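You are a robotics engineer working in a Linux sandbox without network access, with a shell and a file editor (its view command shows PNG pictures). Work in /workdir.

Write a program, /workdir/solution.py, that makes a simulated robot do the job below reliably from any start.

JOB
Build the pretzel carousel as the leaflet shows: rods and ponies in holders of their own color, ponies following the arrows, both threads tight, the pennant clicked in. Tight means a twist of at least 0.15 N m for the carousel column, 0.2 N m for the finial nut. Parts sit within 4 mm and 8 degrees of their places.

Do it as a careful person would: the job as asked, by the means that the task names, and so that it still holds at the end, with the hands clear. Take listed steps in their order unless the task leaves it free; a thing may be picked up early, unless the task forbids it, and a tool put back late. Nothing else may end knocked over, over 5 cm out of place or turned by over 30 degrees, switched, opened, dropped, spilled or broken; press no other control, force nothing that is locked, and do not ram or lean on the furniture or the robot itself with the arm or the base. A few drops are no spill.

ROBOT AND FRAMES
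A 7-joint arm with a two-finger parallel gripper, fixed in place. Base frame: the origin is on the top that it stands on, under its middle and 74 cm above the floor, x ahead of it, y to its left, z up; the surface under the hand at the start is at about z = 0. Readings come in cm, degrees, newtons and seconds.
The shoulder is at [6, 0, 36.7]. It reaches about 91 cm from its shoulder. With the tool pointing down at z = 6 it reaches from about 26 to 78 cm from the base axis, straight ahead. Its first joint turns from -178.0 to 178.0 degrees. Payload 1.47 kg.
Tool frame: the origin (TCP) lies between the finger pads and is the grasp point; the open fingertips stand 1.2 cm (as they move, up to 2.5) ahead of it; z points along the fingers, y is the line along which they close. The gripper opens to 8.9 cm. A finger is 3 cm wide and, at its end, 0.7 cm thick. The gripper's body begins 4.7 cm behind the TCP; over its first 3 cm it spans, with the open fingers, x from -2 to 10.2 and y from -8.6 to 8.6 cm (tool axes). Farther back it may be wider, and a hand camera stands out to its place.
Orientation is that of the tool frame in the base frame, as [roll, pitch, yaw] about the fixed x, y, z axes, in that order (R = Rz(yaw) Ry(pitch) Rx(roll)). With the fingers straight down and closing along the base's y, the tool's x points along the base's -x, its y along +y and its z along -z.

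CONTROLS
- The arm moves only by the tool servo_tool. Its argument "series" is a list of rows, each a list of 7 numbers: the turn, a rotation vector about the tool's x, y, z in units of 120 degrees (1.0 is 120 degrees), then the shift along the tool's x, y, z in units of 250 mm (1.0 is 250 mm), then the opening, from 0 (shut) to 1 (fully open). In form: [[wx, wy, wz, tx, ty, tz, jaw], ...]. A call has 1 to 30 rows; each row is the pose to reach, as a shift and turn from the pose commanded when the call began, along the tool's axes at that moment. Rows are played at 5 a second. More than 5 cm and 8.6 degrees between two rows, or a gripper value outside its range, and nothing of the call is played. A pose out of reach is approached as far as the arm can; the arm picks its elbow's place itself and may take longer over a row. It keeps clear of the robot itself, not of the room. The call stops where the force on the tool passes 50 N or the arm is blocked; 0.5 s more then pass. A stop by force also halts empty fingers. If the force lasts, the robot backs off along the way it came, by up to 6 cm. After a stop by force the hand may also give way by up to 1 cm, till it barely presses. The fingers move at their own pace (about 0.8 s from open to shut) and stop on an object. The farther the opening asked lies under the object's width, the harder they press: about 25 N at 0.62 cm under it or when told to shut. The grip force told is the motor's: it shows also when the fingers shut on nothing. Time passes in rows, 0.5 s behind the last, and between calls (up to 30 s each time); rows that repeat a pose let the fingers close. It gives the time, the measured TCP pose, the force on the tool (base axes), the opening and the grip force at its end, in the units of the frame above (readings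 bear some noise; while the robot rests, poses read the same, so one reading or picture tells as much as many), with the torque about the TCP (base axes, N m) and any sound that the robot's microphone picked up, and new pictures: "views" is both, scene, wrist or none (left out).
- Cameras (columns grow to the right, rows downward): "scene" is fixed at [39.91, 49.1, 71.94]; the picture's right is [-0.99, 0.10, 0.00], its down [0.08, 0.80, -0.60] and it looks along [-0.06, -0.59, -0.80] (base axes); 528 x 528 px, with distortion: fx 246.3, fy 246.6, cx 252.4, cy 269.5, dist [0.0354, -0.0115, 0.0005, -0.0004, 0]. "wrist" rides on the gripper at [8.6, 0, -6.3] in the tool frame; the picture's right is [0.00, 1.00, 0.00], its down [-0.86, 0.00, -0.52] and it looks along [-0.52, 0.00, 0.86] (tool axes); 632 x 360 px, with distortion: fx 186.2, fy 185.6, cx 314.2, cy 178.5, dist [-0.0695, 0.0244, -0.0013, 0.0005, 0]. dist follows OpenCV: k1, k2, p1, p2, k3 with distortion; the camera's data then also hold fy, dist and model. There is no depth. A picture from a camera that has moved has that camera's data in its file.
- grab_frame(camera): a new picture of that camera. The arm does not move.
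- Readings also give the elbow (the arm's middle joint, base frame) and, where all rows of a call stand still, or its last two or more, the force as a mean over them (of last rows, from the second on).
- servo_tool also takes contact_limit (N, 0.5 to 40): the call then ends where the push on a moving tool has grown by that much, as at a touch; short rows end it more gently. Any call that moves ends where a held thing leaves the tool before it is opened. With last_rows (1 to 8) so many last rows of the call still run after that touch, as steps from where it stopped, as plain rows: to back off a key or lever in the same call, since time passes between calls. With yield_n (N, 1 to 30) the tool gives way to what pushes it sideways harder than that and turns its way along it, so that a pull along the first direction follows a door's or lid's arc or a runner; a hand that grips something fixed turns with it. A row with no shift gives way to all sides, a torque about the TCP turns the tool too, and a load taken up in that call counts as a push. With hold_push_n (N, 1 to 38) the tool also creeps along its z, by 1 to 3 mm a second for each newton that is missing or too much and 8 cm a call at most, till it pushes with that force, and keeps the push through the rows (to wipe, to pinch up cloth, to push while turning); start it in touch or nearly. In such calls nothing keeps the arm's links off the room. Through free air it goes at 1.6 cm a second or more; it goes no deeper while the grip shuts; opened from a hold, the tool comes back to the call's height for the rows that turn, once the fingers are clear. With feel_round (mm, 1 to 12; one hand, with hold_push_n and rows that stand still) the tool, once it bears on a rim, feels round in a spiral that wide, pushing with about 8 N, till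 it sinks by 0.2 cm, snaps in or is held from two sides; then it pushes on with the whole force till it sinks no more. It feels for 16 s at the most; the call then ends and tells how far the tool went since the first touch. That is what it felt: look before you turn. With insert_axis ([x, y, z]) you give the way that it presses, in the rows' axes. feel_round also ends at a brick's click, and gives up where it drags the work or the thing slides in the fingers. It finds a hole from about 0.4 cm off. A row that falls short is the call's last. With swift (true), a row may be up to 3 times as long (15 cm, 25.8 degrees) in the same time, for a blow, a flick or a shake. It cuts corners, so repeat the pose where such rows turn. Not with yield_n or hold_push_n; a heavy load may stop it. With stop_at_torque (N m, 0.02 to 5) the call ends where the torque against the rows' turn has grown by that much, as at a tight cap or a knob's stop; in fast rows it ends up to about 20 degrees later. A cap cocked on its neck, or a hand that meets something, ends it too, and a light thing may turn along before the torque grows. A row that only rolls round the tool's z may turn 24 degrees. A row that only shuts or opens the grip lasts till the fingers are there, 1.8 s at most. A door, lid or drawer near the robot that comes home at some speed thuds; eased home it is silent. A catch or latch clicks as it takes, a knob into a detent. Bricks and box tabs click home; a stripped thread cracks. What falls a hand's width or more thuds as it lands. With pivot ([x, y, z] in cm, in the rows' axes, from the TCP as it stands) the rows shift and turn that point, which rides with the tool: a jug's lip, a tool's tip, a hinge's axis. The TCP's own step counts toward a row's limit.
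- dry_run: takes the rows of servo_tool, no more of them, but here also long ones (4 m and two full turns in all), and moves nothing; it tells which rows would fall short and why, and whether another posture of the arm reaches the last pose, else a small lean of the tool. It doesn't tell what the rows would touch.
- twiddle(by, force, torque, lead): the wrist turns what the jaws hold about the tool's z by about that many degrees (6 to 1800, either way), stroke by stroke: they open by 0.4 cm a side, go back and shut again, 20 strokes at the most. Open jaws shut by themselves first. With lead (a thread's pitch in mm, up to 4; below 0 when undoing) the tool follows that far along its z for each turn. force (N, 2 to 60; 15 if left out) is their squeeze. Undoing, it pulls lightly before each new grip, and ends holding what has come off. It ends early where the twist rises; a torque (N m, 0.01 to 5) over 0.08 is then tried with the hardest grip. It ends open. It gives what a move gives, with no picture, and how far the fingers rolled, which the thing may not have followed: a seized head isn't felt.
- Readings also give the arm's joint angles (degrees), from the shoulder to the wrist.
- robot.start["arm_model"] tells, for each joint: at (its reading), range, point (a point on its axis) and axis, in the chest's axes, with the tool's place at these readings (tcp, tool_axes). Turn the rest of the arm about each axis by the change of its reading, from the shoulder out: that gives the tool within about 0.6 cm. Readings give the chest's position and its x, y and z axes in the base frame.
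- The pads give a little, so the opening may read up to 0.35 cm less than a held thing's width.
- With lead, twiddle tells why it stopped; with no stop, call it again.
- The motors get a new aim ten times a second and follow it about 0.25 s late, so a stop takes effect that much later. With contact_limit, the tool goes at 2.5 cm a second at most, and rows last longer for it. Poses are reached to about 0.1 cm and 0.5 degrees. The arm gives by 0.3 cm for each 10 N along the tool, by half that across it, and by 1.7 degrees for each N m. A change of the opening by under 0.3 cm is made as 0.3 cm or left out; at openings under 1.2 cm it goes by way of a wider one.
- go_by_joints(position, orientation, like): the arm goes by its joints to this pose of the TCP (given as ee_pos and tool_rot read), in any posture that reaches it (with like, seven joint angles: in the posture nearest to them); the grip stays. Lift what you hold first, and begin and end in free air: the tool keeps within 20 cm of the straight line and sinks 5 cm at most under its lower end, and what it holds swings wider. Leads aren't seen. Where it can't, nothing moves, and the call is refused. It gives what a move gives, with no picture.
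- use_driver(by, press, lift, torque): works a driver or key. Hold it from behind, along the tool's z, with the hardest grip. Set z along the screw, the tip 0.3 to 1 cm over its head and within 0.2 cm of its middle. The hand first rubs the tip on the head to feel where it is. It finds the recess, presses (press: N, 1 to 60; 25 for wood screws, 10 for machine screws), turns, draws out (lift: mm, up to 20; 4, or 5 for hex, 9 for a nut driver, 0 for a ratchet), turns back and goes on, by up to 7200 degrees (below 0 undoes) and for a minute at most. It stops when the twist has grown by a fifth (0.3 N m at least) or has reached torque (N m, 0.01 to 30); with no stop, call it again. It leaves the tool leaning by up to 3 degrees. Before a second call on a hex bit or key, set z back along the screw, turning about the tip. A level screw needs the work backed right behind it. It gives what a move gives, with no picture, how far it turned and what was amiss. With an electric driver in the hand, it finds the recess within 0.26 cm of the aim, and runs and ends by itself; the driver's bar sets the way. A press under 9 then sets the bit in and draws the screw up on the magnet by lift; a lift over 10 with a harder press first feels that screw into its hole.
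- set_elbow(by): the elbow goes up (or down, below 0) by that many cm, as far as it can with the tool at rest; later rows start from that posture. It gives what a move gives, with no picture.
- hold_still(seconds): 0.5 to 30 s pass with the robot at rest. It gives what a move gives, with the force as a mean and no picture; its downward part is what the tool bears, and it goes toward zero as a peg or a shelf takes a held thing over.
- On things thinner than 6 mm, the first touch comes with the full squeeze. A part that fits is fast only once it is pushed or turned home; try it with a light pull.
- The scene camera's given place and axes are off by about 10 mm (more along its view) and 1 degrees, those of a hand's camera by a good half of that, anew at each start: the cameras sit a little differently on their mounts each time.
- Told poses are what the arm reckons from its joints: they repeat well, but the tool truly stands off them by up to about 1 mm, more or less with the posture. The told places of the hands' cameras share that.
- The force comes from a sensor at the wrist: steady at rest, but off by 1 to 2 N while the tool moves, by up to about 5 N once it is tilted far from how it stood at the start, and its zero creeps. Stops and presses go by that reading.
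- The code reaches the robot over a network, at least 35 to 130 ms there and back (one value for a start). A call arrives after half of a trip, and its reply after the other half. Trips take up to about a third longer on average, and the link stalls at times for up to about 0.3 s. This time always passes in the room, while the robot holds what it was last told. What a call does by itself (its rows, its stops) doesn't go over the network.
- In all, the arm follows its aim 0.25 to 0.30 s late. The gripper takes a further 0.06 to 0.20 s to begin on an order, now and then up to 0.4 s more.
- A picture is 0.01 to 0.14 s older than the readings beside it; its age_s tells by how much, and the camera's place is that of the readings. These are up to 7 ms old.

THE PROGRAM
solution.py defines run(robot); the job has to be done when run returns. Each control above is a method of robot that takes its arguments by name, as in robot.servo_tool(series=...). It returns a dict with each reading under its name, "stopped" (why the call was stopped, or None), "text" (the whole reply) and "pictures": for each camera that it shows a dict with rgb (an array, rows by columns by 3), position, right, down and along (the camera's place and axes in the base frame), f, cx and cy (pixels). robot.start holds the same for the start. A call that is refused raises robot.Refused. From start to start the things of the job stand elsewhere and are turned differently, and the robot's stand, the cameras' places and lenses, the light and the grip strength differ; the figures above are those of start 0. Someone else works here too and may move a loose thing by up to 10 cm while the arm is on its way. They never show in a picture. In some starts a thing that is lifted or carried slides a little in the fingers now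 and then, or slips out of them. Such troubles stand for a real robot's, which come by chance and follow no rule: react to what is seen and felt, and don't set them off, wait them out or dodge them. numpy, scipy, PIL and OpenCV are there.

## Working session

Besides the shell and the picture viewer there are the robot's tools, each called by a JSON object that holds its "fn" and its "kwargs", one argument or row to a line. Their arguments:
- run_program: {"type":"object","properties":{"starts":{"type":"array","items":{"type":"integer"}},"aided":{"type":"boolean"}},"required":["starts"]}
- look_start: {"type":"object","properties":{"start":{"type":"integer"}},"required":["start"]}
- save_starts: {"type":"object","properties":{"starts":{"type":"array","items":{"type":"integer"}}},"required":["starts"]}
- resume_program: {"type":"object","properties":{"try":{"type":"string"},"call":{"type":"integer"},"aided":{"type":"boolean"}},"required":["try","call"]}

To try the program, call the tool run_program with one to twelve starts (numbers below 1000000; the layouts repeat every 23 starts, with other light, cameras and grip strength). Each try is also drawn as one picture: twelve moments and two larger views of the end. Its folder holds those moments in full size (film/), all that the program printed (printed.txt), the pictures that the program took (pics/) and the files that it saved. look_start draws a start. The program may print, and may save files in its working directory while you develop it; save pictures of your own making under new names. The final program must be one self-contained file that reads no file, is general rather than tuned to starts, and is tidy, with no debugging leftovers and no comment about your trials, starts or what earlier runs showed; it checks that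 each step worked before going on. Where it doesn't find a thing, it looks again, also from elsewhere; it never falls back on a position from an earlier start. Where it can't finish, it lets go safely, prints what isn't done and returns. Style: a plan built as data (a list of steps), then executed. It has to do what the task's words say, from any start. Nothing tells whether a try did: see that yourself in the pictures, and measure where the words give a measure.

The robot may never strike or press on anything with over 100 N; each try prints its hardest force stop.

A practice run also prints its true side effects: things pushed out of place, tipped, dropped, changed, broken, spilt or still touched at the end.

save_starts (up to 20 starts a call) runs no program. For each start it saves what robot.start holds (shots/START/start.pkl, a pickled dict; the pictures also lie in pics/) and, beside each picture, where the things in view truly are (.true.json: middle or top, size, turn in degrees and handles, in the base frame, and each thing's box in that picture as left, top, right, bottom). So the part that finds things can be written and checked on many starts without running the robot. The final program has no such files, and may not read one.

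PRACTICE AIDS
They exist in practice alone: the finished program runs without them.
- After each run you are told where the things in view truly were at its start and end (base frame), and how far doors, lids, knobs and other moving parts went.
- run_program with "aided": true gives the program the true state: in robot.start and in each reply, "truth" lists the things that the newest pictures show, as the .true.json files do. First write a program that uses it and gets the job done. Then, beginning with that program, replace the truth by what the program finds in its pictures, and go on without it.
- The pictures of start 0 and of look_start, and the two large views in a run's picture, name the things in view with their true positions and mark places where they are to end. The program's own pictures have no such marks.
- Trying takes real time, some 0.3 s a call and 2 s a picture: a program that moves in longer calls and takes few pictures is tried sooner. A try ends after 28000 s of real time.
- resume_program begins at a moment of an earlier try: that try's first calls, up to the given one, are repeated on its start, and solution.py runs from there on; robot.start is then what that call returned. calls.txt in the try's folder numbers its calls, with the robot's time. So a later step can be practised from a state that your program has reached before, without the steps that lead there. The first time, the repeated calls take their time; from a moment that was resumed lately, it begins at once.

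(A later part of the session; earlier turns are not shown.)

View /workdir/runs/084_start1181/film.png

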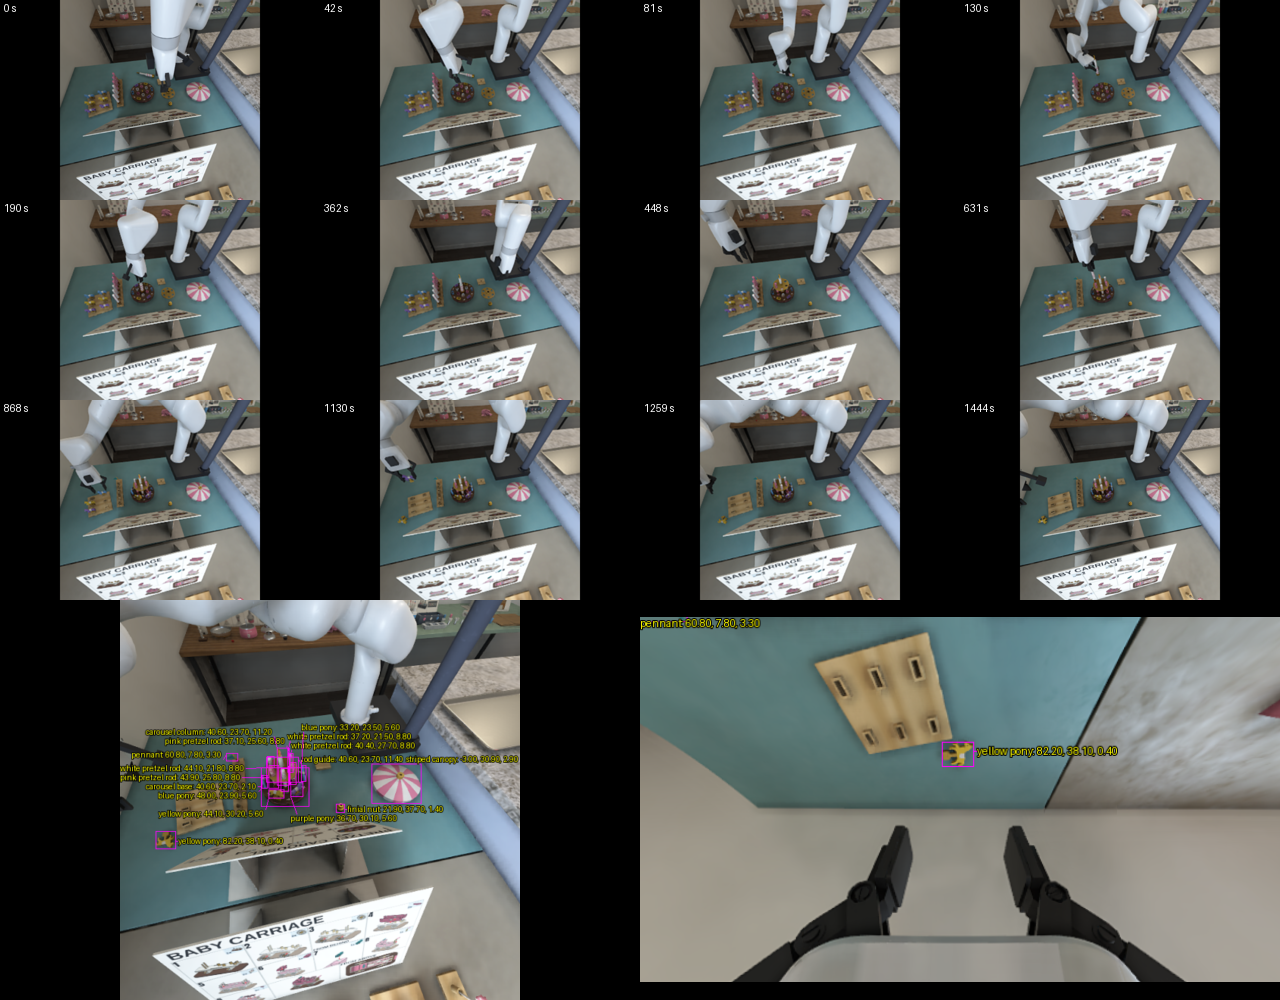

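View /workdir/v/a.png

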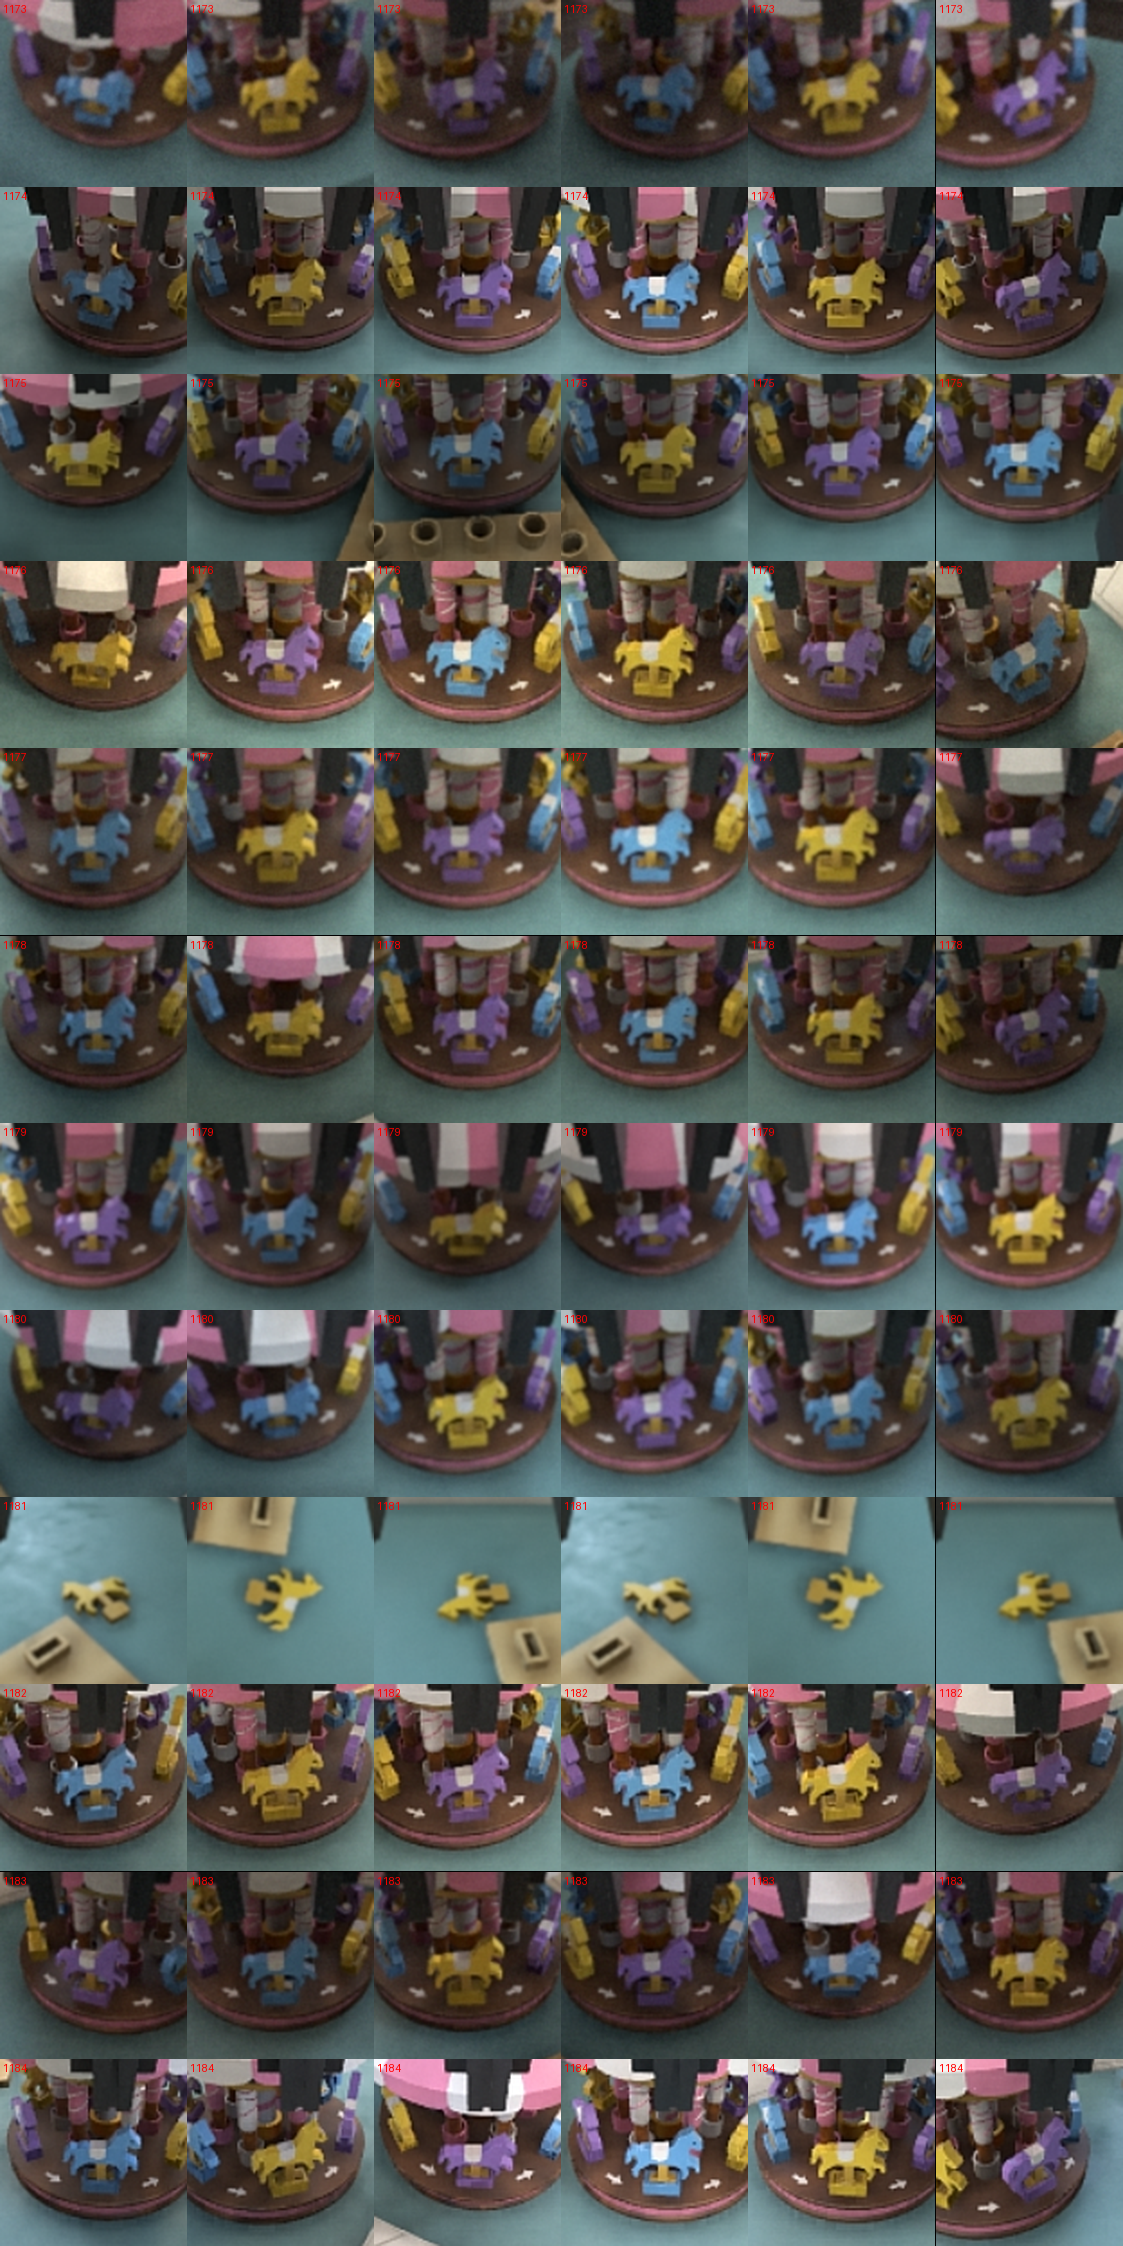

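```bash
cd /workdir && ls runs/084_start1175 && head -c 1500 runs/084_start1175/calls.txt && echo ... && grep -n -i -E "twiddle|torque" runs/084_start1175/calls.txt | head -20; cat src/q_job.py
```

```text
calls.txt
film
film.png
pics
printed.txt
solution.py
1 2.1 s servo_tool
2 4.0 s go_by_joints
3 4.1 s grab_frame
4 5.8 s go_by_joints
5 7.3 s go_by_joints
6 7.4 s grab_frame
7 9.4 s go_by_joints
8 9.5 s grab_frame
9 11.6 s go_by_joints
10 11.7 s grab_frame
11 14.2 s go_by_joints
12 15.8 s go_by_joints
13 15.9 s grab_frame
14 27.7 s go_by_joints
15 31.0 s go_by_joints
16 31.1 s grab_frame
17 33.7 s go_by_joints
18 33.8 s grab_frame
19 36.8 s go_by_joints
20 36.9 s grab_frame
21 39.6 s go_by_joints
22 39.7 s grab_frame
23 45.4 s go_by_joints
24 45.5 s grab_frame
25 49.7 s go_by_joints
26 49.8 s grab_frame
27 52.5 s go_by_joints
28 54.7 s go_by_joints
29 54.8 s grab_frame
30 86.5 s servo_tool
31 88.7 s go_by_joints
32 90.0 s go_by_joints
33 90.1 s grab_frame
34 96.6 s servo_tool
35 96.8 s grab_frame
36 98.7 s servo_tool
37 100.1 s servo_tool
38 101.3 s servo_tool
39 102.4 s servo_tool
40 105.8 s servo_tool
41 106.8 s go_by_joints
42 106.9 s grab_frame
43 112.6 s servo_tool
44 112.7 s grab_frame
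45 114.8 s servo_tool
46 116.6 s servo_tool
47 117.8 s servo_tool
48 118.9 s servo_tool
49 122.1 s servo_tool
50 122.2 s grab_frame
51 127.2 s servo_tool
52 128.7 s go_by_joints
53 128.8 s grab_frame
54 134.5 s servo_tool
55 134.6 s grab_frame
56 136.5 s servo_tool
57 137.9 s servo_tool
58 139.2 s servo_tool
59 140.2 s servo_tool
60 143.7 s servo_tool
61 146.4 s go_by_joints
62 149.1 s go_by_joints
63 149.2 s grab_frame
64 154.8 s servo_tool
65 154.9 s grab_frame
66 156.8 s servo_tool
67 158.8 s servo_tool
68 159.9 s servo_tool
69 160.9 s se...
119:119 312.4 s twiddle
120:120 344.9 s twiddle
606:606 1240.8 s twiddle
607:607 1301.1 s twiddle
608:608 1324.6 s twiddle
# ---------------------------------------------------------------- the job

THREAD_PITCH = 1.35
TRIES = 12

# For each thread: how far it goes down (cm), the twist at which spinning ends, the one asked for and the one aimed at.
Thread = collections.namedtuple("Thread", "travel snug tight firm")
THREADS = {COLUMN: Thread(0.5, 0.12, 0.15, 0.21), NUT: Thread(0.85, 0.25, 0.2, 0.25)}


class Job:
    """Carries out the plan step by step, checks each step and mends what it can."""

    def __init__(self, robot):
        self.arm, self.kit, self.motion, self.scene = Arm(robot), Kit(), Motion(robot.start), Scene()
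        self.eyes, self.planner = Eyes(Mover(self.arm, self.motion, self.scene)), Planner(self.motion, self.scene)
        self.hands, self.plan = Hands(self.eyes, self.planner), []

    def prepare(self):
        """Looks the kit over and makes the plan."""
        self.scene.table = Table([View(picture) for picture in self.arm.reading["pictures"].values()], doubt=2.5)
        self.eyes.study(self.kit, self.eyes.take_stock(self.kit))
        self.plan = make_plan(self.kit, self.motion.kin.shoulder)

    def find_again(self, thing):
        """Looks for a thing anew; the steps that handle it are then open again."""
        thing = thing.root() if thing.fast else thing
        steps = [step for step in self.plan if step.thing is thing and step.skill != "look_over"]
        for step in steps:
            step.done = False
        self.eyes.locate(thing, [step.seat for step in steps])

    def confirm(self, thing):
        """Makes sure that a thing sits where it was put; where two looks don't make that plain, it is searched for."""
        if not (self.eyes.sits(thing, [self.eyes.look()]) or self.eyes.sits(thing, self.eyes.face(thing))):
            self.settle_doubt(thing)

    def settle_doubt(self, thing):
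        seat = thing.seat
        self.find_again(thing)
        if thing.seat is not seat:
            raise Trouble(f"the {thing} doesn't sit right")

    def enclose(self, thing, grips, to_turn=False):
        self.hands.set_aside()
        move = (self.planner.hold_to_turn if to_turn else self.planner.hold)(thing, grips, near=self.arm.joints)
        if not move:
            raise NoWay(f"the {thing} can't be reached")
        self.hands.enclose(thing, move.grip, move.stances[0])

    def make_room_round(self, base, _):
        """Shifts the bare base where the hand can't get all round it, or where it rests on another thing."""
        if base.guests:
            return
        if base.held:
            self.hands.set_aside()
        level = bool(base.T[2, 3] < 0.3)
        caution, self.motion.caution = self.motion.caution, 1.3 * self.motion.caution
        site = self.planner.better_site(base, [step for step in self.plan if step.seat], level)
        self.motion.caution = caution
        if site:
            self.hands.let_go(base, site, self.hands.bring(base, site))
            self.eyes.track(base, [self.eyes.look()])
        elif not level:
            raise NoWay(f"the {base} can't be set level", base)

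    def seat(self, thing, seat):
        if thing.seat is not seat:
            self.hands.let_go(thing, seat, self.hands.bring(thing, seat))
        self.confirm(thing)

    def look_over(self, base, _):
        """Makes sure from all sides that no pony has been knocked, nor a rod as long as the canopy doesn't shut them in.
        After a search for one of them, the rest are looked over anew."""
        outward = heading(base.T[:3, 3] - self.motion.kin.shoulder)
        ponies = sorted(self.kit.ponies, key=lambda pony: wrap(heading((pony.T - base.T)[:3, 3]) - outward))
        parts = ponies + ([] if self.kit.canopy.host is base else self.kit.rods)
        while parts:
            flanks = {pony: self.eyes.face(pony) for pony in ponies}
            views = sum(flanks.values(), [])
            self.eyes.track(base, views)
            doubtful = [part for part in parts if self.eyes.sits(part, flanks.get(part, views), 0.48) is False]
            for part in doubtful:
                self.settle_doubt(part)
            parts = [part for part in parts if doubtful and part not in doubtful]

    def screw_on(self, thing, seat):
        thread, grips = THREADS[thing.shape], thing.shape.rests["upright"].grips
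        if thing.seat is seat:
            self.enclose(thing, suited(grips, seat))
        else:
            thing.settle(seat, self.hands.bring(thing, seat))
        slid = self.hands.height_over(thing.T @ self.hands.grip.pose)
        if slid > 0.3:
            self.arm.set_jaws(self.hands.grip.opening)
            self.arm.slide(shifted(self.arm.T, -slid * UP), 0.2, contact_limit=TOUCH)
        start, roll = self.arm.T, self.arm.joints[6]
        if not any(self.arm.call("twiddle", by=1800, torque=thread.snug, lead=THREAD_PITCH)["stopped"] for _ in range(5)):
            raise Trouble(f"the thread of the {thing} doesn't take", thing)
        drift = (self.arm.T - start)[:3, 3] * (1, 1, 0)
        seat.host.local, thing.local = shifted(seat.host.T, drift), shifted(seat.pose, -thread.travel * UP)
        self.hands.way_back, thing.fast = [p + drift for p in self.hands.way_back], True
        self.arm.set_jaws(self.hands.grip.opening)
        widest = max(grip.width for grip in grips)
        if self.hands.grip.width < widest:
            self.hands.withdraw()
            self.enclose(thing, [grip for grip in grips if grip.width == widest], to_turn=True)
        else:
            self.arm.roll(roll - self.arm.joints[6])
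        felt = self.hands.wrench(thing, thread.firm)
        self.hands.withdraw()
        if felt < thread.tight + 0.01:
            raise Trouble(f"the {thing} took a twist of only {felt:.2f} N m")

    def click_in(self, thing, seat):
        def clicked():
            return self.arm.clicks > 0

        if thing.seat is not seat:
            self.arm.clicks = 0
            turn = self.hands.bring(thing, seat)
            unpressed = self.arm.force
            self.hands.press(12, 0.6, clicked)
            if not clicked() and (thing.T - seat_pose(seat))[2, 3] < -0.55:
                down_the_slope = (self.arm.force - unpressed)[:2]
                self.hands.reckon_aside(thing, 0.8 * (norm(down_the_slope) > 2), down_the_slope)
                raise Trouble(f"the {thing} has missed its hole", seat.host)
            self.hands.let_go(thing, seat, turn)
        if not clicked():
            self.enclose(thing, PENNANT_PUSHES)
            self.hands.press(38, 1.5, clicked)
            self.hands.withdraw()
        thing.fast = clicked()
        if not thing.fast:
            self.confirm(thing)
            raise Trouble(f"the {thing} didn't click")

    def recover(self, trouble):
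        """Gets the hand free and finds again what has gone astray."""
        lost = self.hands.back_out() or trouble.thing
        if lost and lost.host and not lost.held:
            carrier = lost.root()
            if carrier is not self.kit.base or not self.eyes.sees(carrier, [self.eyes.look()], NEARLY_KNOWN):
                self.find_again(carrier)
        if lost:
            self.find_again(lost)

    def carry_out(self, step):
        self.motion.caution = 0.5 if step.put_off else 1.0
        getattr(self, step.skill)(step.thing, step.seat)
        step.done, self.planner.failed = True, []
        print("done:", step)

    def next_step(self):
        """The step to try next; None when all are done, or when a stage can't be finished.
        A part that keeps giving trouble in its holder waits for the others, as they may be in its way."""
        def delay(step):
            return not step.thing.held, step.put_off + (step.tries // 3 if step.thing.host else 0)

        left = [step for step in self.plan if not step.done]
        ready = [step for step in left if step.stage == left[0].stage and step.tries < TRIES]
        return min(ready, key=delay, default=None)

    def execute(self):
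        while step := self.next_step():
            try:
                self.carry_out(step)
            except Trouble as trouble:
                print(f"{step}: {trouble}")
                step.tries += 1
                step.put_off += isinstance(trouble, NoWay)
                try:
                    self.recover(trouble)
                except Trouble as further:
                    print(f"{step}: {further}")
                    step.tries += 1
                    step.put_off += 1

    def stand_down(self):
        """Leaves the hand empty and clear; where no place can be planned, the load is set down right below."""
        with contextlib.suppress(Trouble):
            if not self.hands.back_out():
                self.hands.set_aside()
        with contextlib.suppress(Trouble):
            if self.arm.guests and self.hands.holds():
                self.hands.way_back = [self.arm.T[:3, 3]]
                self.hands.release_below()
            self.hands.withdraw()
            self.hands.mover.retreat()


def run(robot):
    job = Job(robot)
    try:
        job.prepare()
        job.execute()
    except Exception as error:
        print(f"given up: {error!r}")
    if not job.plan:
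        print("not done: the whole job")
        return
    job.stand_down()
    for step in job.plan:
        if not step.done:
            print("not done:", step)
```

```bash
cd /workdir && cat src/m_plan.py
```

```text
# ---------------------------------------------------------------- choosing grips

# 'path' runs from the tool's pose at the thing by way of the gate, where the load is free, into the open.
Stance = collections.namedtuple("Stance", "path posture turn")
Move = collections.namedtuple("Move", "cost grip seat stances")

# Costs: of a move that needs no second thought, of a new grip, of shifting the base, of a step that can't be done.
EASY, REGRIP, SHIFT, NO_WAY = 8.0, 4.0, 3.0, 100.0
HOVER = 4.5
LONGEST_DRAG = 9


def awkwardness(T, shoulder):
    """How far a place is from the handiest distance to the arm."""
    return abs(norm((T[:3, 3] - shoulder)[:2]) - 45)


class Stances:
    """The ways to hold a thing at one place, by grip and turn. They are worked out only as far as they matter."""

    def __init__(self, planner, thing, grips, seat=None, near=None):
        self.motion, self.thing = planner.motion, thing
        self.blocks = planner.scene.obstacles(thing.family())
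        self.lift = (seat or thing.seat or Seat(None, None)).lift
        self.spins = bool(seat and seat.spins)
        places = [(turn, seat_pose(seat, turn)) for turn in seat.turns] if seat else [(0, thing.T)]
        known, self.ways = {}, []
        self.index = np.zeros((len(grips), len(places)), int)
        for (i, grip), (j, (turn, T)) in itertools.product(enumerate(grips), enumerate(places)):
            key = (grip.opening, *np.round((T @ grip.pose)[:3].ravel() + 1e-4, 2))
            if key not in known:
                known[key] = len(self.ways)
                self.ways.append((grip, T))
            self.index[i, j] = known[key]
        self.turns = [turn for turn, _ in places]
        tools = [T @ grip.pose for grip, T in self.ways]
        self.postures = [sorted(((strain + planner.mistrust(tool) + (0 if near is None else norm(q - near) / 150), q)
                                 for strain, q in options), key=first)
                         for tool, options in zip(tools, self.motion.postures(tools))]
        self.cost = np.array([options[0][0] if options else np.inf for options in self.postures])
        self.cramp, self.paths = {}, {}

    def work_out(self, k):
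        """Takes way k one stage further; tells whether it was already worked out in full."""
        if k in self.paths:
            return True
        if k not in self.cramp:
            self.cramp[k] = self.crampedness(*self.ways[k])
        else:
            path = self.way_out(*self.ways[k], self.postures[k][0][1])
            if path:
                self.paths[k] = path
            else:
                del self.postures[k][0]
        self.cost[k] = self.postures[k][0][0] + self.cramp[k] if self.postures[k] else np.inf
        return False

    def crampedness(self, grip, T):
        tool, own = T @ grip.pose, self.thing.shape.blocks.moved(T)
        fingers = moved_balls(tool, np.r_[finger_balls(grip.opening), finger_balls(grip.width)])
        palm = np.r_[palm_balls(grip.opening), palm_balls(grip.width)]
        finger_gap, palm_gap = self.blocks.gap(fingers), self.blocks.gap(moved_balls(tool, palm))
        if self.spins:
            palm_gap = min(self.blocks.gap(moved_balls(tool @ flat(0, 0, turn), palm)) for turn in range(0, 360, 20)) - 0.6
        palm_gap = min(palm_gap, own.gap(moved_balls(tool, palm)) + 0.2)
        if finger_gap < 0.1 - grip.brush or palm_gap < 0.4 * self.motion.caution:
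            return np.inf
        return 30 * max(0, 0.1 - finger_gap) + 2 * max(0, 1 - finger_gap / 0.6) + 2 * max(0, 1 - palm_gap / 1.5)

    def way_out(self, grip, T, q):
        """The path and its last posture, if it is free both for the open hand and for the loaded one.
        On a path that runs sideways, the open fingers have to keep well off the thing itself."""
        tool = T @ grip.pose
        load = moved_balls(inv(grip.pose), self.thing.shape.balls)
        empty, shut, loaded = hand_balls(grip.opening), hand_balls(grip.width), hand_balls(grip.width, load)
        own = self.thing.shape.blocks.moved(T)
        around = self.blocks + own
        up = T[:3, 2] if self.lift >= OUT_OF_GUIDE else UP
        rise = [shifted(tool, h * up) for h in np.linspace(0, self.lift, math.ceil(self.lift / 1.2) + 1)]
        outward = (tool[:3, 3] - self.motion.kin.shoulder) * (1, 1, 0)
        handier = outward / norm(outward) * np.sign(45 - norm(outward))

        def free(posture, riders, margin):
            return (self.motion.spare(posture, padded(empty, margin), around) > 0
                    and self.motion.spare(posture, padded(riders, margin), self.blocks) > 0)

        slants = [(climb * UP + aside * handier, 0.4) for climb, aside in ((0.8, 0.6), (0.6, 0.8))]
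        for direction, leeway in [(UP, 0), (-tool[:3, 2], 0)] + slants:
            poses = rise + [shifted(rise[-1], s * direction) for s in np.arange(1.2, 20, 1.2)]
            passed, brush = [], grip.brush
            for k, (pose, posture) in enumerate(zip(poses, self.motion.along(q, poses))):
                grazes = k >= len(rise) and own.gap(moved_balls(pose, finger_balls(grip.opening))) < leeway - grip.brush
                if grazes or not free(posture, loaded if k >= len(rise) else shut, 0.05 - brush):
                    break
                passed.append((pose, posture))
                if brush and free(posture, loaded, 0.3):
                    brush = 0
                if lowest(pose, loaded) > CRUISE and k >= len(rise) and free(posture, loaded, TRAVEL_MARGIN):
                    break
            if len(passed) < len(rise):
                return None
            for pose, posture in passed[:len(rise) - 1:-1]:
                if free(posture, loaded, TRAVEL_MARGIN):
                    return [tool, rise[-1], pose], posture
        return None

    def best(self):
        """For each grip, its cheapest way so far."""
        return self.index[np.arange(len(self.index)), self.cost[self.index].argmin(axis=1)]

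    def joints(self, ways):
        return np.array([self.postures[k][0][1] if self.postures[k] else np.zeros(7) for k in ways])

    def stance(self, i, k):
        return Stance(*self.paths[k], self.turns[list(self.index[i]).index(k)])


def cheapest(grips, seat, *places):
    """The cheapest grip that serves at all the places, or None. A long swing between them counts against it."""
    while grips:
        ways = [place.best() for place in places]
        total = np.array([grip.cost for grip in grips]) + sum(place.cost[k] for place, k in zip(places, ways))
        swings = np.diff([place.joints(k) for place, k in zip(places, ways)], axis=0)
        i = int(np.argmin(total + np.linalg.norm(swings, axis=2).sum(axis=0) / 90))
        if not np.isfinite(total[i]):
            break
        if all(place.work_out(k[i]) for place, k in zip(places, ways)):
            return Move(total[i], grips[i], seat, [place.stance(i, k[i]) for place, k in zip(places, ways)])
    return None


def suited(grips, seat):
    """The grips that serve at a seat: where the thing is to be spun, only those along its axis."""
    return [grip for grip in grips if grip.pose[2, 2] < -0.998 or not seat.spins]


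class Planner:
    """Chooses how to take a thing to its seat, if need be by way of another place."""

    def __init__(self, motion, scene):
        self.motion, self.scene, self.failed = motion, scene, []

    def mistrust(self, tool):
        """Extra cost for a tool pose like one that has led to trouble."""
        return 2 * sum(norm((tool - other)[:3, 3]) < 2 and turn_between(tool, other) < 12 for other in self.failed) ** 2

    def hold(self, thing, grips, seat=None, near=None):
        """How to hold a thing at a seat, or where it is."""
        return cheapest(grips, seat, Stances(self, thing, grips, seat, near))

    def at_seat(self, thing, seat, near=None):
        return self.hold(thing, suited(thing.shape.rests["upright"].grips, seat), seat, near)

    def sweep(self, thing, tool, q, opening):
        """The tool's poses as it turns clockwise about a thing's axis, as far as there is room for that."""
        axis, blocks, hand = frame(thing.T[:3, 3]), self.scene.obstacles([thing]), palm_balls(opening)
        poses = [axis @ flat(0, 0, -angle) @ inv(axis) @ tool for angle in range(0, 37, 3)]
        postures, _ = self.motion.kin.refine([q] * len(poses), np.array(poses), range(7))
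        room = np.array([self.motion.spare(posture, hand, blocks) for posture in postures])
        return poses[1:np.cumprod(room > min(0.6, room[0] - 0.3)).sum()]

    def hold_to_turn(self, thing, grips, near):
        """How to hold a thing where it is, with as much room as can be had for turning it."""
        def cost(move):
            (tool, _, _), posture, _ = move.stances[0]
            return move.cost - len(self.sweep(thing, tool, posture, move.grip.opening))

        return min(filter(None, (self.hold(thing, [grip], near=near) for grip in grips)), key=cost, default=None)

    def transfer(self, thing, seat, known, near=None):
        """How to take a thing straight to a seat. 'known' keeps the stances at both places for later calls."""
        grips, places = suited(thing.grips(), seat), []
        for place, T, joints in ((None, thing.T, near), (seat, seat_pose(seat, seat.turns[0]), None)):
            key = (thing.rest, len(grips), place is None, T.tobytes())
            known[key] = known.get(key) or Stances(self, thing, grips, place, joints)
            places.append(known[key])
        return cheapest(grips, seat, *places)

    def stopovers(self, thing, rest):
        """Seats where a thing can be put down for a new grip; each way round counts as one where that matters."""
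        shoulder, berths = self.motion.kin.shoulder, [seat for seat in thing.berths if seat.rest == rest]
        free = sorted(self.scene.vacant(berths, thing), key=lambda seat: awkwardness(seat_pose(seat), shoulder))
        if len(thing.shape.turns) == 1:
            free = [seat._replace(turns=(turn,)) for seat in free for turn in seat.turns if turn % 45 == 0]
        return free if berths else list(itertools.islice(self.scene.spots(thing, shoulder, rest), 4))

    def next_move(self, thing, seat, near=None):
        """The first move toward the seat, with a cost for the whole way; None if there is no way.
        On that way a thing may be stood up, and be put down elsewhere once as it lies and once as it stands."""
        known = {}

        def search(joints, may_shift):
            best = self.transfer(thing, seat, known, joints)
            for rest in ["upright"] * (thing.rest != "upright") + [thing.rest] * may_shift:
                stands_up = rest != thing.rest
                for stopover in self.stopovers(thing, rest):
                    if best and best.cost < (EASY if best.seat is seat else EASY + REGRIP):
                        return best
                    move = self.transfer(thing, stopover, known, joints)
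                    if not move or (best and move.cost + REGRIP >= best.cost):
                        continue
                    with in_thought([thing]):
                        thing.settle(stopover, move.stances[1].turn)
                        onward = search(None, stands_up)
                    if onward and (not best or onward.cost + REGRIP < best.cost):
                        best = move._replace(cost=max(move.cost, onward.cost) + REGRIP)
            return best

        hopeful = self.transfer(thing, seat, known, near) or (self.at_seat(thing, seat) and self.hold(thing, thing.grips()))
        return search(near, True) if hopeful else None

    def snatch(self, thing, near):
        """How to pick a loose thing up roughly; the move has no seat."""
        return self.hold(thing, [grip for grip in thing.shape.rough if (thing.T @ grip.pose)[2, 2] < -0.3], near=near)

    def drag(self, thing, near):
        """How to put the shut fingertips on a thing that lies on the table; the move's seat is the best place to draw it to."""
        table, balls = self.scene.table, moved_balls(thing.T, thing.shape.balls)
        around, P = table.room + bulk(self.scene.others([thing])), apply(thing.T, thing.shape.spots[0][1])
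        x, y, _ = P[np.argmax(around.nearest(P) - 0.5 * ((P - thing.middle()) ** 2).sum(axis=1))]
        grips = [grip._replace(pose=inv(thing.T) @ grip.pose) for grip in touches((x, y, balls[:, 2:].sum(axis=1).max() + 0.2))]
        move = None if thing.seat or thing.T[2, 2] > 0.9 else self.hold(thing, grips, near=near)
        if not move:
            return None
        (tool, _, clear), posture, _ = move.stances[0]
        posture, places = [posture, *self.motion.along(posture, beeline(clear, tool, 1.2))][-1], []
        for way in ROUND:
            shifts = [polar(length, way) for length in range(1, LONGEST_DRAG)]
            for shift, q in zip(shifts, self.motion.along(posture, [shifted(tool, shift) for shift in shifts])):
                T = shifted(thing.T, shift)
                gap = around.gap(moved_balls(T, thing.shape.balls))
                if min(gap, self.motion.spare(q, hand_balls(0), around)) < 0:
                    break
                places.append((min(gap, table.inset(T[None, :3, 3])[0] / 2) - awkwardness(T, self.motion.kin.shoulder) / 8, T))
        return move._replace(seat=Seat(None, max(places, key=first)[1])) if places else None

    def opening_move(self, thing, seat, near):
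        """How to begin with a thing. Where a loose one lies askew, hemmed in or at a bad distance, rougher means
        take the place of those that don't serve or have failed twice."""
        means, doubted = [lambda: self.next_move(thing, seat, near)], []
        handy = self.scene.room_round(thing) > 5 and awkwardness(thing.T, self.motion.kin.shoulder) < 18
        if not (thing.host or (thing.grips() and (len(thing.shape.rests) == 1 or handy))):
            means += [lambda: self.snatch(thing, near), lambda: self.drag(thing, near)]
        for move in filter(None, (plan() for plan in means)):
            if self.mistrust(move.stances[0].path[0]) < EASY:
                return move
            doubted.append(move)
        return min(doubted, key=first, default=None)

    def put_down(self, thing, grip, seat, near, misses):
        """How to bring a thing that is in the hand to the seat, or else to a holder or the table. After every two
        misses one more of these is passed over; for a pony also the stalls, which are as tight as the slots."""
        choices = [[seat] if seat and suited([grip], seat) else [], self.stopovers(thing, "upright")]
        choices += [self.stopovers(thing, rest) for rest in thing.shape.rests if rest != "upright"]
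        places = itertools.chain(*choices[misses // 2 * (1 + (thing.shape is PONY)):])
        return next(filter(None, (self.hold(thing, [grip], place, near) for place in places)), None)

    def lay_downs(self, thing, riders, near):
        """Tool poses and postures that hold a thing over the bare table as nearly at rest as they can, the best first."""
        name = list(thing.shape.rests)[-1]
        ups = np.array([rest.pose[2, :3] for key, rest in thing.shape.rests.items() if key != "upright"] or [UP])
        spots = itertools.islice(self.scene.spots(thing, self.motion.kin.shoulder, name), 0, 5, 2)
        tools = [hand_pose(seat.pose[:3, 3], side, lean) @ frame(R=rot("x", roll))
                 for seat, side, lean, roll in itertools.product(spots, ROUND[::2], LEANS[:5], (0, -20, 20))]
        tools = [shifted(tool, (HOVER - lowest(tool, riders)) * UP) for tool in tools]
        options = [(strain + self.mistrust(tool) + norm(q - near) / 100 - 12 * max(ups @ (tool @ thing.local)[2, :3])
                    + 2 * lowest(tool @ thing.local, thing.shape.balls), tool, q)
                   for tool, postures in zip(tools, self.motion.postures(tools)) for strain, q in postures]
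        return [option[1:] for option in sorted(options, key=first)]

    def toil(self, steps, seats_only=False, enough=np.inf):
        """How much harder than easy the steps would be, as the scene stands."""
        total = 0.0
        with in_thought([step.thing for step in steps]):
            for thing, seat in ((step.thing, step.seat) for step in steps):
                if total < enough and not seats_only:
                    move = self.next_move(thing, seat)
                    total += max(0, move.cost - EASY - REGRIP * (move.seat is not seat)) if move else NO_WAY
                elif total < enough and (seat.spins or thing.shape is PONY):
                    move = self.at_seat(thing, seat)
                    total += max(0, move.cost - EASY / 2) if move else NO_WAY
                thing.settle(seat, seat.turns[0])
        return total

    def better_site(self, base, steps, may_stay):
        """A seat for the base at which the steps are much easier than where it stands, or None."""
        bound = self.toil(steps, seats_only=True) - SHIFT if may_stay else np.inf
        spots = itertools.islice(self.scene.spots(base, self.motion.kin.shoulder, apart=5), 30)
        sites = [Seat(None, base.T)] * may_stay + list(spots)
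        ranked = []
        for turn, site in itertools.product((0, 20, -20, 10, -10, 30), sites):
            if bound > 0 and sum(cost < 1 for cost, _ in ranked) < 3:
                with in_thought([base]):
                    base.settle(site, turn)
                    ranked.append((self.toil(steps, True, min(bound, NO_WAY)), site._replace(turns=(turn,))))
        ranked = [site for cost, site in sorted(ranked, key=lambda rank: int(rank[0])) if cost < min(bound, NO_WAY)]
        best, least = None, self.toil(steps) - SHIFT if ranked and may_stay else np.inf
        for site in itertools.islice((site for site in ranked if least > 0 and self.transfer(base, site, {})), 4):
            with in_thought([base]):
                base.settle(site, site.turns[0])
                cost = self.toil(steps, enough=least)
            if cost < least:
                best, least = site, cost - SHIFT
        return best
```

```bash
cd /workdir && cat src/n_hands.py
```

```text
# ---------------------------------------------------------------- taking and putting

TOUCH = 3.0
BUMP = 7.0
JAMMED = {(PONY, TRAY): 1.15, (PENNANT, RACK): 0.7}  # the weight (N) from which on a holder hangs on its part
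NUDGES = [(0, 0, 0), (0.13, 0, 0), (-0.13, 0, 0), (0, 0.13, 0), (0, -0.13, 0), (0.24, 0, 0), (-0.24, 0, 0)]


class Hands:
    """Takes things and puts them in their seats, by sight and by touch."""

    def __init__(self, eyes, planner):
        self.eyes, self.planner, self.mover, self.arm = eyes, planner, eyes.mover, eyes.arm
        self.grip, self.misses, self.last_aim, self.way_back = Grip(np.eye(4), 0, 0), 0, np.eye(4), []

    def checked(self, goal):
        """The goal, provided it is near enough to the one that was planned for."""
        if norm((goal - self.last_aim)[:3, 3]) > 1.2 or turn_between(goal, self.last_aim) > 9:
            raise Trouble("things don't stand as planned")
        return goal

    def come_down(self, stance, aim):
        """Follows a stance's path down to its gate, toward the tool pose that aim() makes out; gives that pose."""
        tool, gate, clear = stance.path
        self.last_aim = tool
        if not self.mover.go(clear, stance.posture):
            raise NoWay("there is no free way")
        lift, out = (gate - tool)[:3, 3], (clear - gate)[:3, 3]
        self.way_back = [clear[:3, 3]]
        for offset in (lift + out * np.clip((3.5 - lift[2]) / norm(out), 0, 1), lift):
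            goal = self.checked(aim())
            self.mover.approach(shifted(goal, offset), goal, BUMP)
            if norm((self.arm.T - shifted(goal, offset))[:3, 3]) > 1.2:
                raise Trouble("something is in the way")
        self.way_back.insert(0, goal[:3, 3] + lift)
        return goal

    def withdraw(self):
        """Goes back the way the hand came; where the arm is in its own way, with the elbow set anew."""
        while self.way_back:
            goal = frame(self.way_back.pop(0), self.arm.asked[:3, :3])
            for rise in (0, 0, 6, -12):
                if rise:
                    with contextlib.suppress(Trouble):
                        self.arm.call("set_elbow", self.arm.asked, by=rise)
                if self.arm.slide(goal, 1.2) or self.arm.reading["stopped"]:
                    break

    def enclose(self, thing, grip, stance):
        """Brings the open fingers round a thing."""
        def aim():
            self.eyes.track(thing, [self.eyes.look()])
            return thing.T @ grip.pose

        self.arm.set_jaws(grip.opening)
        goal = self.come_down(stance, aim)
        if not self.arm.slide(goal, 0.4, contact_limit=TOUCH + 1) and norm((self.arm.T - goal)[:3, 3]) > 0.25 + grip.brush:
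            raise Trouble(f"the fingers don't get round the {thing}", thing)
        self.grip = grip

    def holds(self):
        return abs(self.arm.width - self.grip.width) < 0.45 and self.arm.reading["gripper_force"] > 3

    def shut(self, thing):
        self.arm.set_jaws(self.grip.width - thing.shape.squeeze)
        if not self.holds():
            raise Missing(thing)

    def at_rest(self, measure, times):
        """The mean of some readings of the resting hand."""
        values = []
        for _ in range(times):
            self.arm.play([np.zeros(6)])
            values.append(measure())
        return np.mean(values)

    def weight(self):
        return -self.at_rest(lambda: self.arm.force[2], 3)

    def straighten(self, thing):
        """Sets the gripped thing more nearly upright in its socket, where it would jam if it went on leaning."""
        foot, axis = frame(apply(thing.T, (0, 0, 0.5))), np.cross(thing.T[:3, 2], UP)
        upright = foot @ twist(np.r_[0, 0, 0, 4.5 * axis / max(norm(axis), 0.08)]) @ inv(foot)
        self.arm.slide(upright @ self.arm.asked, turn=2, contact_limit=BUMP)

    def draw_out(self, thing, most_weight):
        """Lifts the gripped thing just clear of its holder; where the holder comes along, both are set back."""
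        gripped = self.arm.asked
        if thing.shape is PENNANT:
            self.straighten(thing)
        self.arm.slide(frame(self.way_back[0], gripped[:3, :3]), 1.2)
        if self.weight() > most_weight:
            self.arm.slide(gripped, 0.4, contact_limit=BUMP)
            raise Trouble(f"the {thing} is stuck in the {thing.host}", thing)

    def take(self, thing, grip, stance):
        self.enclose(thing, grip, stance)
        if thing.shape is PENNANT and not thing.seat:
            self.arm.slide(shifted(self.arm.T, -0.7 * UP), 0.1, contact_limit=TOUCH)
        jammed = thing.host and JAMMED.get((thing.shape, thing.host.shape))
        unloaded = jammed and self.weight()
        self.shut(thing)
        gripped = self.arm.T
        if jammed:
            self.draw_out(thing, unloaded + jammed)
        off = untwist(inv(gripped) @ thing.T @ grip.pose) * (1, 0, 1, 0, 1, 0)
        thing.put(twist(off) @ inv(grip.pose) @ flat(0, 0, grip.swivel), self.arm, thing.rest)
        self.misses = 0
        self.withdraw()
        self.check_hold(thing)

    def drag(self, thing, move):
        """Draws a thing along the table under the shut fingertips, and looks at it anew."""
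        stroke = (move.seat.pose - thing.T)[:3, 3]
        self.enclose(thing, move.grip, move.stances[0])
        self.press(TOUCH + 1, 1.5)
        self.arm.slide(shifted(self.arm.asked, stroke), 0.5, contact_limit=2 * BUMP)
        self.way_back.insert(0, self.arm.T[:3, 3] + 1.5 * UP)
        thing.lay(shifted(thing.T, stroke))
        self.withdraw()
        self.eyes.locate(thing, [])

    def check_hold(self, thing):
        if not self.holds():
            raise Missing(thing)

    def height_over(self, goal):
        return (self.arm.T - goal)[2, 3]

    def touch_down(self, thing, goal, depth):
        """Goes down till the held thing bears; tells whether that is near the goal."""
        for push, pace in ((TOUCH, 0.1 if thing.shape is PONY else 0.25), (TOUCH + 1, 0.1)):
            if self.arm.slide(shifted(goal, -UP), pace, contact_limit=push):
                raise Trouble(f"nothing bears the {thing}")
            self.check_hold(thing)
            if self.height_over(goal) < depth / 2:
                return True
        return False

    def poke_round(self, thing, aim, seat):
        """Lifts the held thing off the rim and tries places close by; tells whether it went in."""
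        for nudge in NUDGES:
            self.arm.slide(shifted(self.arm.asked, 0.5 * UP))
            target = shifted(self.checked(aim()), seat_pose(seat)[:3, :3] @ nudge)
            self.arm.slide(shifted(target, max(self.height_over(target), seat.depth + 0.3) * UP), contact_limit=BUMP)
            if self.touch_down(thing, target, seat.depth):
                return True
        return False

    def rock(self, thing, angle):
        """Eases the held thing a little and tips it about its foot, in the plane of the pads."""
        foot = frame(thing.T[:3, 3], self.arm.T[:3, :3])
        tipped = foot @ frame(R=rot("y", angle)) @ inv(foot) @ self.arm.T
        self.arm.slide(shifted(tipped, 0.1 * UP), turn=2, contact_limit=BUMP)

    def reckon_aside(self, thing, distance, toward):
        """Notes that the held thing stands farther to one side than it seemed."""
        thing.local = inv(self.arm.T) @ shifted(thing.T, polar(distance, heading(toward)))

    def feel_round(self, thing, aim, seat):
        """Rubs the held thing round on the rim; tells whether it went in, though it may have slid in the fingers.
        The pennant may stand askew between the pads and jam, so it is also tried tipped both ways; it may also
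        drop off the outside of its narrow rim."""
        goal, start = aim(), self.arm.T
        for angle in (0, 5, -10):
            if angle and thing.shape is PENNANT:
                self.rock(thing, angle)
            before = self.arm.T
            self.arm.play([np.zeros(6)] * 3, hold_push_n=5, feel_round=4, insert_axis=(-self.arm.T[2, :3]).tolist())
            self.check_hold(thing)
            went, too_low = (self.arm.T - before)[:2, 3], self.height_over(start) < -1.15 or self.height_over(goal) < -0.5
            if thing.shape is PENNANT and too_low and norm(went) > 0.25:
                self.reckon_aside(thing, 1 - norm(went), went)
                return False
            if self.height_over(goal) < (1.8 if thing.shape in SLIM and self.arm.reading["stopped"] else seat.depth / 2):
                return True
        return False

    def lower(self, thing, seat, stance):
        """Lets the held thing down till it bears in the seat; gives its turn there."""
        turn = min(seat.turns, key=lambda turn: turn_between(seat_pose(seat, turn) @ inv(thing.local), stance.path[0]))

        def goal():
            return seat_pose(seat, turn) @ inv(thing.local)

        def aim():
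            self.check_hold(thing)
            views = [self.eyes.look()]
            self.eyes.track_in_hand(thing, views)
            if seat.host and seat.host.shape in CARRIERS:
                self.eyes.track(seat.host, views, seat_pose(seat)[:3, 3])
            return shifted(goal(), self.eyes.hole_offset(seat, views))

        if seat.host and thing.shape in (GUIDE, CANOPY):
            self.eyes.track(seat.host, self.eyes.views_of(seat.host.T[:3, 3], 38, lean=0))
        self.come_down(stance, aim)
        if not self.touch_down(thing, goal(), seat.depth) and self.height_over(aim()) > (seat.depth / 2 if seat.host else 2.5):
            search = self.poke_round if thing.shape is PONY else self.feel_round
            if not (seat.host and search(thing, aim, seat)):
                raise Trouble(f"the {thing} doesn't go in", seat.host)
        return turn

    def let_go(self, thing, seat, turn):
        thing.settle(seat, turn)
        self.arm.set_jaws(self.grip.opening)
        self.withdraw()

    def lay_down(self, thing):
        """Lays the held thing on the bare table, however it is held."""
        if not self.mover.go_to_any(self.planner.lay_downs(thing, self.mover.riders(), self.arm.joints), ESCAPES):
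            raise NoWay(f"there is no place for the {thing}")
        self.last_aim, self.way_back = self.arm.T, [self.arm.T[:3, 3] + 2 * UP]
        self.release_below()

    def release_below(self):
        """Goes straight down till the hand or its load bears, lets go there and withdraws."""
        self.arm.slide(shifted(self.arm.T, -self.arm.T[2, 3] * UP), 0.4, contact_limit=TOUCH)
        self.arm.slide(shifted(self.arm.T, (0.15 if self.holds() else 1.5) * UP))
        self.arm.set_jaws(self.grip.opening)
        for thing in self.arm.guests[:]:
            thing.lay(thing.T)
        self.withdraw()

    def plan_put_down(self, thing, seat):
        return self.planner.put_down(thing, self.grip._replace(pose=inv(thing.local)), seat, self.arm.joints, self.misses)

    def bring(self, thing, seat):
        """Takes a thing to its seat, by way of other places where it needs a new grip. Ends with it still held."""
        self.set_aside(keep=thing)
        for _ in range(6):
            if thing.held:
                move = self.plan_put_down(thing, seat)
            else:
                move = self.planner.opening_move(thing, seat, self.arm.joints)
                if not move:
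                    break
                if not move.grip.width:
                    self.drag(thing, move)
                    continue
                self.take(thing, move.grip, move.stances[0])
            if move and move.seat is seat:
                return self.lower(thing, seat, move.stances[-1])
            self.put_away(thing, move)
        raise NoWay(f"no grip serves for the {thing}", None if thing.host else thing)

    def put_away(self, thing, move):
        """Puts the held thing into the move's seat, or on the table where there is none; there it is looked at anew."""
        if move and move.seat:
            self.let_go(thing, move.seat, self.lower(thing, move.seat, move.stances[-1]))
        else:
            self.lay_down(thing)
        if not thing.host:
            self.eyes.locate(thing, [])

    def set_aside(self, keep=None):
        """Frees the hand of what it holds."""
        for thing in [thing for thing in self.arm.guests if thing is not keep]:
            self.put_away(thing, self.plan_put_down(thing, None))

    def back_out(self):
        """Breaks off what the hand was at; gives the thing that has left it, if one has."""
        dropped = None if self.holds() else next(iter(self.arm.guests), None)
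        if self.arm.asked_width < self.grip.width and (dropped or not self.arm.guests):
            self.arm.set_jaws(self.grip.opening)
        if not dropped:
            self.planner.failed.append(self.last_aim)
            self.misses += 1
        self.withdraw()
        return dropped

    def press(self, force, most, done=lambda: False):
        """Pushes straight down, bit by bit, till done, or till the force or the longest way is reached."""
        start, zero = self.arm.T, self.arm.force[2]
        step = np.r_[-0.1 * start[2, :3], np.zeros(3)]
        for _ in range(25):
            if done() or self.arm.force[2] - zero > force or (start - self.arm.T)[2, 3] > most:
                break
            self.arm.play([step, step])

    def wrench(self, thing, enough):
        """Turns the enclosed thing clockwise about its axis till the twist is enough; gives the twist that was felt."""
        def twist_now():
            lever = (self.arm.T - thing.T)[:3, 3] / 100
            return self.arm.reading["torque"][2] + np.cross(lever, self.arm.force)[2]

        zero, felt = self.at_rest(twist_now, 4), [0.0, 0.0]
        self.shut(thing)
        start = shifted(self.arm.T, -0.1 * UP)
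        for pose in self.planner.sweep(thing, start, self.arm.joints, self.grip.opening):
            self.arm.slide(pose, turn=1.6)
            felt.append(twist_now() - zero)
            if sorted(felt)[-2] > enough:
                break
        self.arm.set_jaws(self.grip.opening)
        self.arm.slide(shifted(start, 0.1 * UP))
        return sorted(felt)[-2]
```

```bash
cd /workdir && grep -n -i -B2 -A45 "def pony" src/f_shapes.py | head -120; cat t_replay.py; cat t_r54.py; nproc
```

```text
# rebuilds the scene of an unaided try from its pictures
import sys; sys.path.insert(0,'/workdir')
import glob,json,pickle,os,devrun,lib
from lib import *
from PIL import Image
def pic(d,n,cam='wrist'):
    f='%s/pics/%03d_%s'%(d,n,cam); p=json.load(open(f+'.json')); p['rgb']=np.array(Image.open(f+'.png').convert('RGB')); return p
CAM=frame(CAMERA_PLACE,np.array([(0,1,0),np.cross(CAMERA_LOOK,(0,1,0)),CAMERA_LOOK]).T)
def view(d,n,mount,w):
    p=pic(d,n); T=View(p).told@inv(CAM); return View(p,mount,hand_blocks(w).moved(T))
def build(d):
    if os.path.exists(d+'/built.pkl'): return devrun.load(d+'/built.pkl')
    class R: start=pickle.load(open('runs/080_start1135/start.pkl','rb'))
    job=Job(R); job.arm.robot=None; e=job.eyes
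    nums=iter(sorted(int(f.split('/')[-1].split('_')[0]) for f in glob.glob(d+'/pics/*_wrist.png'))[1:])
    e.views_of=lambda *a,**k:[view(d,next(nums),e.mount,8.9)]; job.arm.slide=lambda *a,**k:True
    job.arm.reading=dict(job.arm.reading,pictures={c:pic(d,0,c) for c in('scene','wrist')})
    job.prepare(); del e.views_of, job.arm.slide; print('next pic',next(nums))
    devrun.save(job,d+'/built.pkl'); return job
if __name__=='__main__':
    j=build(sys.argv[1])
    for t in j.kit.loose: print(t,t.T[:3,3].round(1),round(yaw_of(t.T)))
    print(j.scene.table.T.round(2),j.scene.table.half)
def num(d,call):
    g=[int(l.split()[0]) for l in open(d+'/calls.txt') if l[0].isdigit() and 'grab_frame' in l]
    fs=sorted(int(f.split('/')[-1].split('_')[0]) for f in glob.glob(d+'/pics/*_wrist.png'))
    return fs[len(fs)-len(g)+g.index(call)]
from t_replay import *
d='runs/082_start1154'; job=build(d); k=job.kit; e=job.eyes
for s in job.plan[1:5]: s.thing.settle(s.seat)
k.column.local=shifted(k.column.local,-.5*UP)
step=job.plan[5]; rod=step.thing; print(rod,rod.T[:3,3])
V=[view(d,num(d,n),e.mount,2.6) for n in (209,211,213)]
rod.put(shifted(rod.T,2*UP)); spot=rod.middle()
seats=job.scene.vacant([step.seat,*rod.berths],rod)
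for pose,spread,w in list(e.guesses(rod,V,seats,spot,20)):
    rod.put(pose); a=rod.middle(); c=e.conviction(rod,V,spread); f=Fit(rod,job.scene,np.zeros(6)); adjust([f],V,(1.5,))
    print(a.round(1),'->',rod.middle().round(1),rod.T[:3,2].round(2),'conv %.2f m %.2f n %d'%(w*c,f.match,f.count),[round(agreement(c,P,V,f.hiders),2) for c,P in rod.painted(ROD.body)])
rod.put(shifted(rod.T,0*UP)); c,T=e.likeliest(rod,V,seats,spot,20); rod.lay(T,seats); print('BEST',c,rod.middle(),rod.rest,rod.seat is not None,len(rod.grips()))
m=job.planner.opening_move(rod,step.seat,job.arm.joints); print(m and (m.cost,m.grip.pose.round(2),m.grip.opening,m.seat,m.stances[0].path[0].round(2)))
2
```

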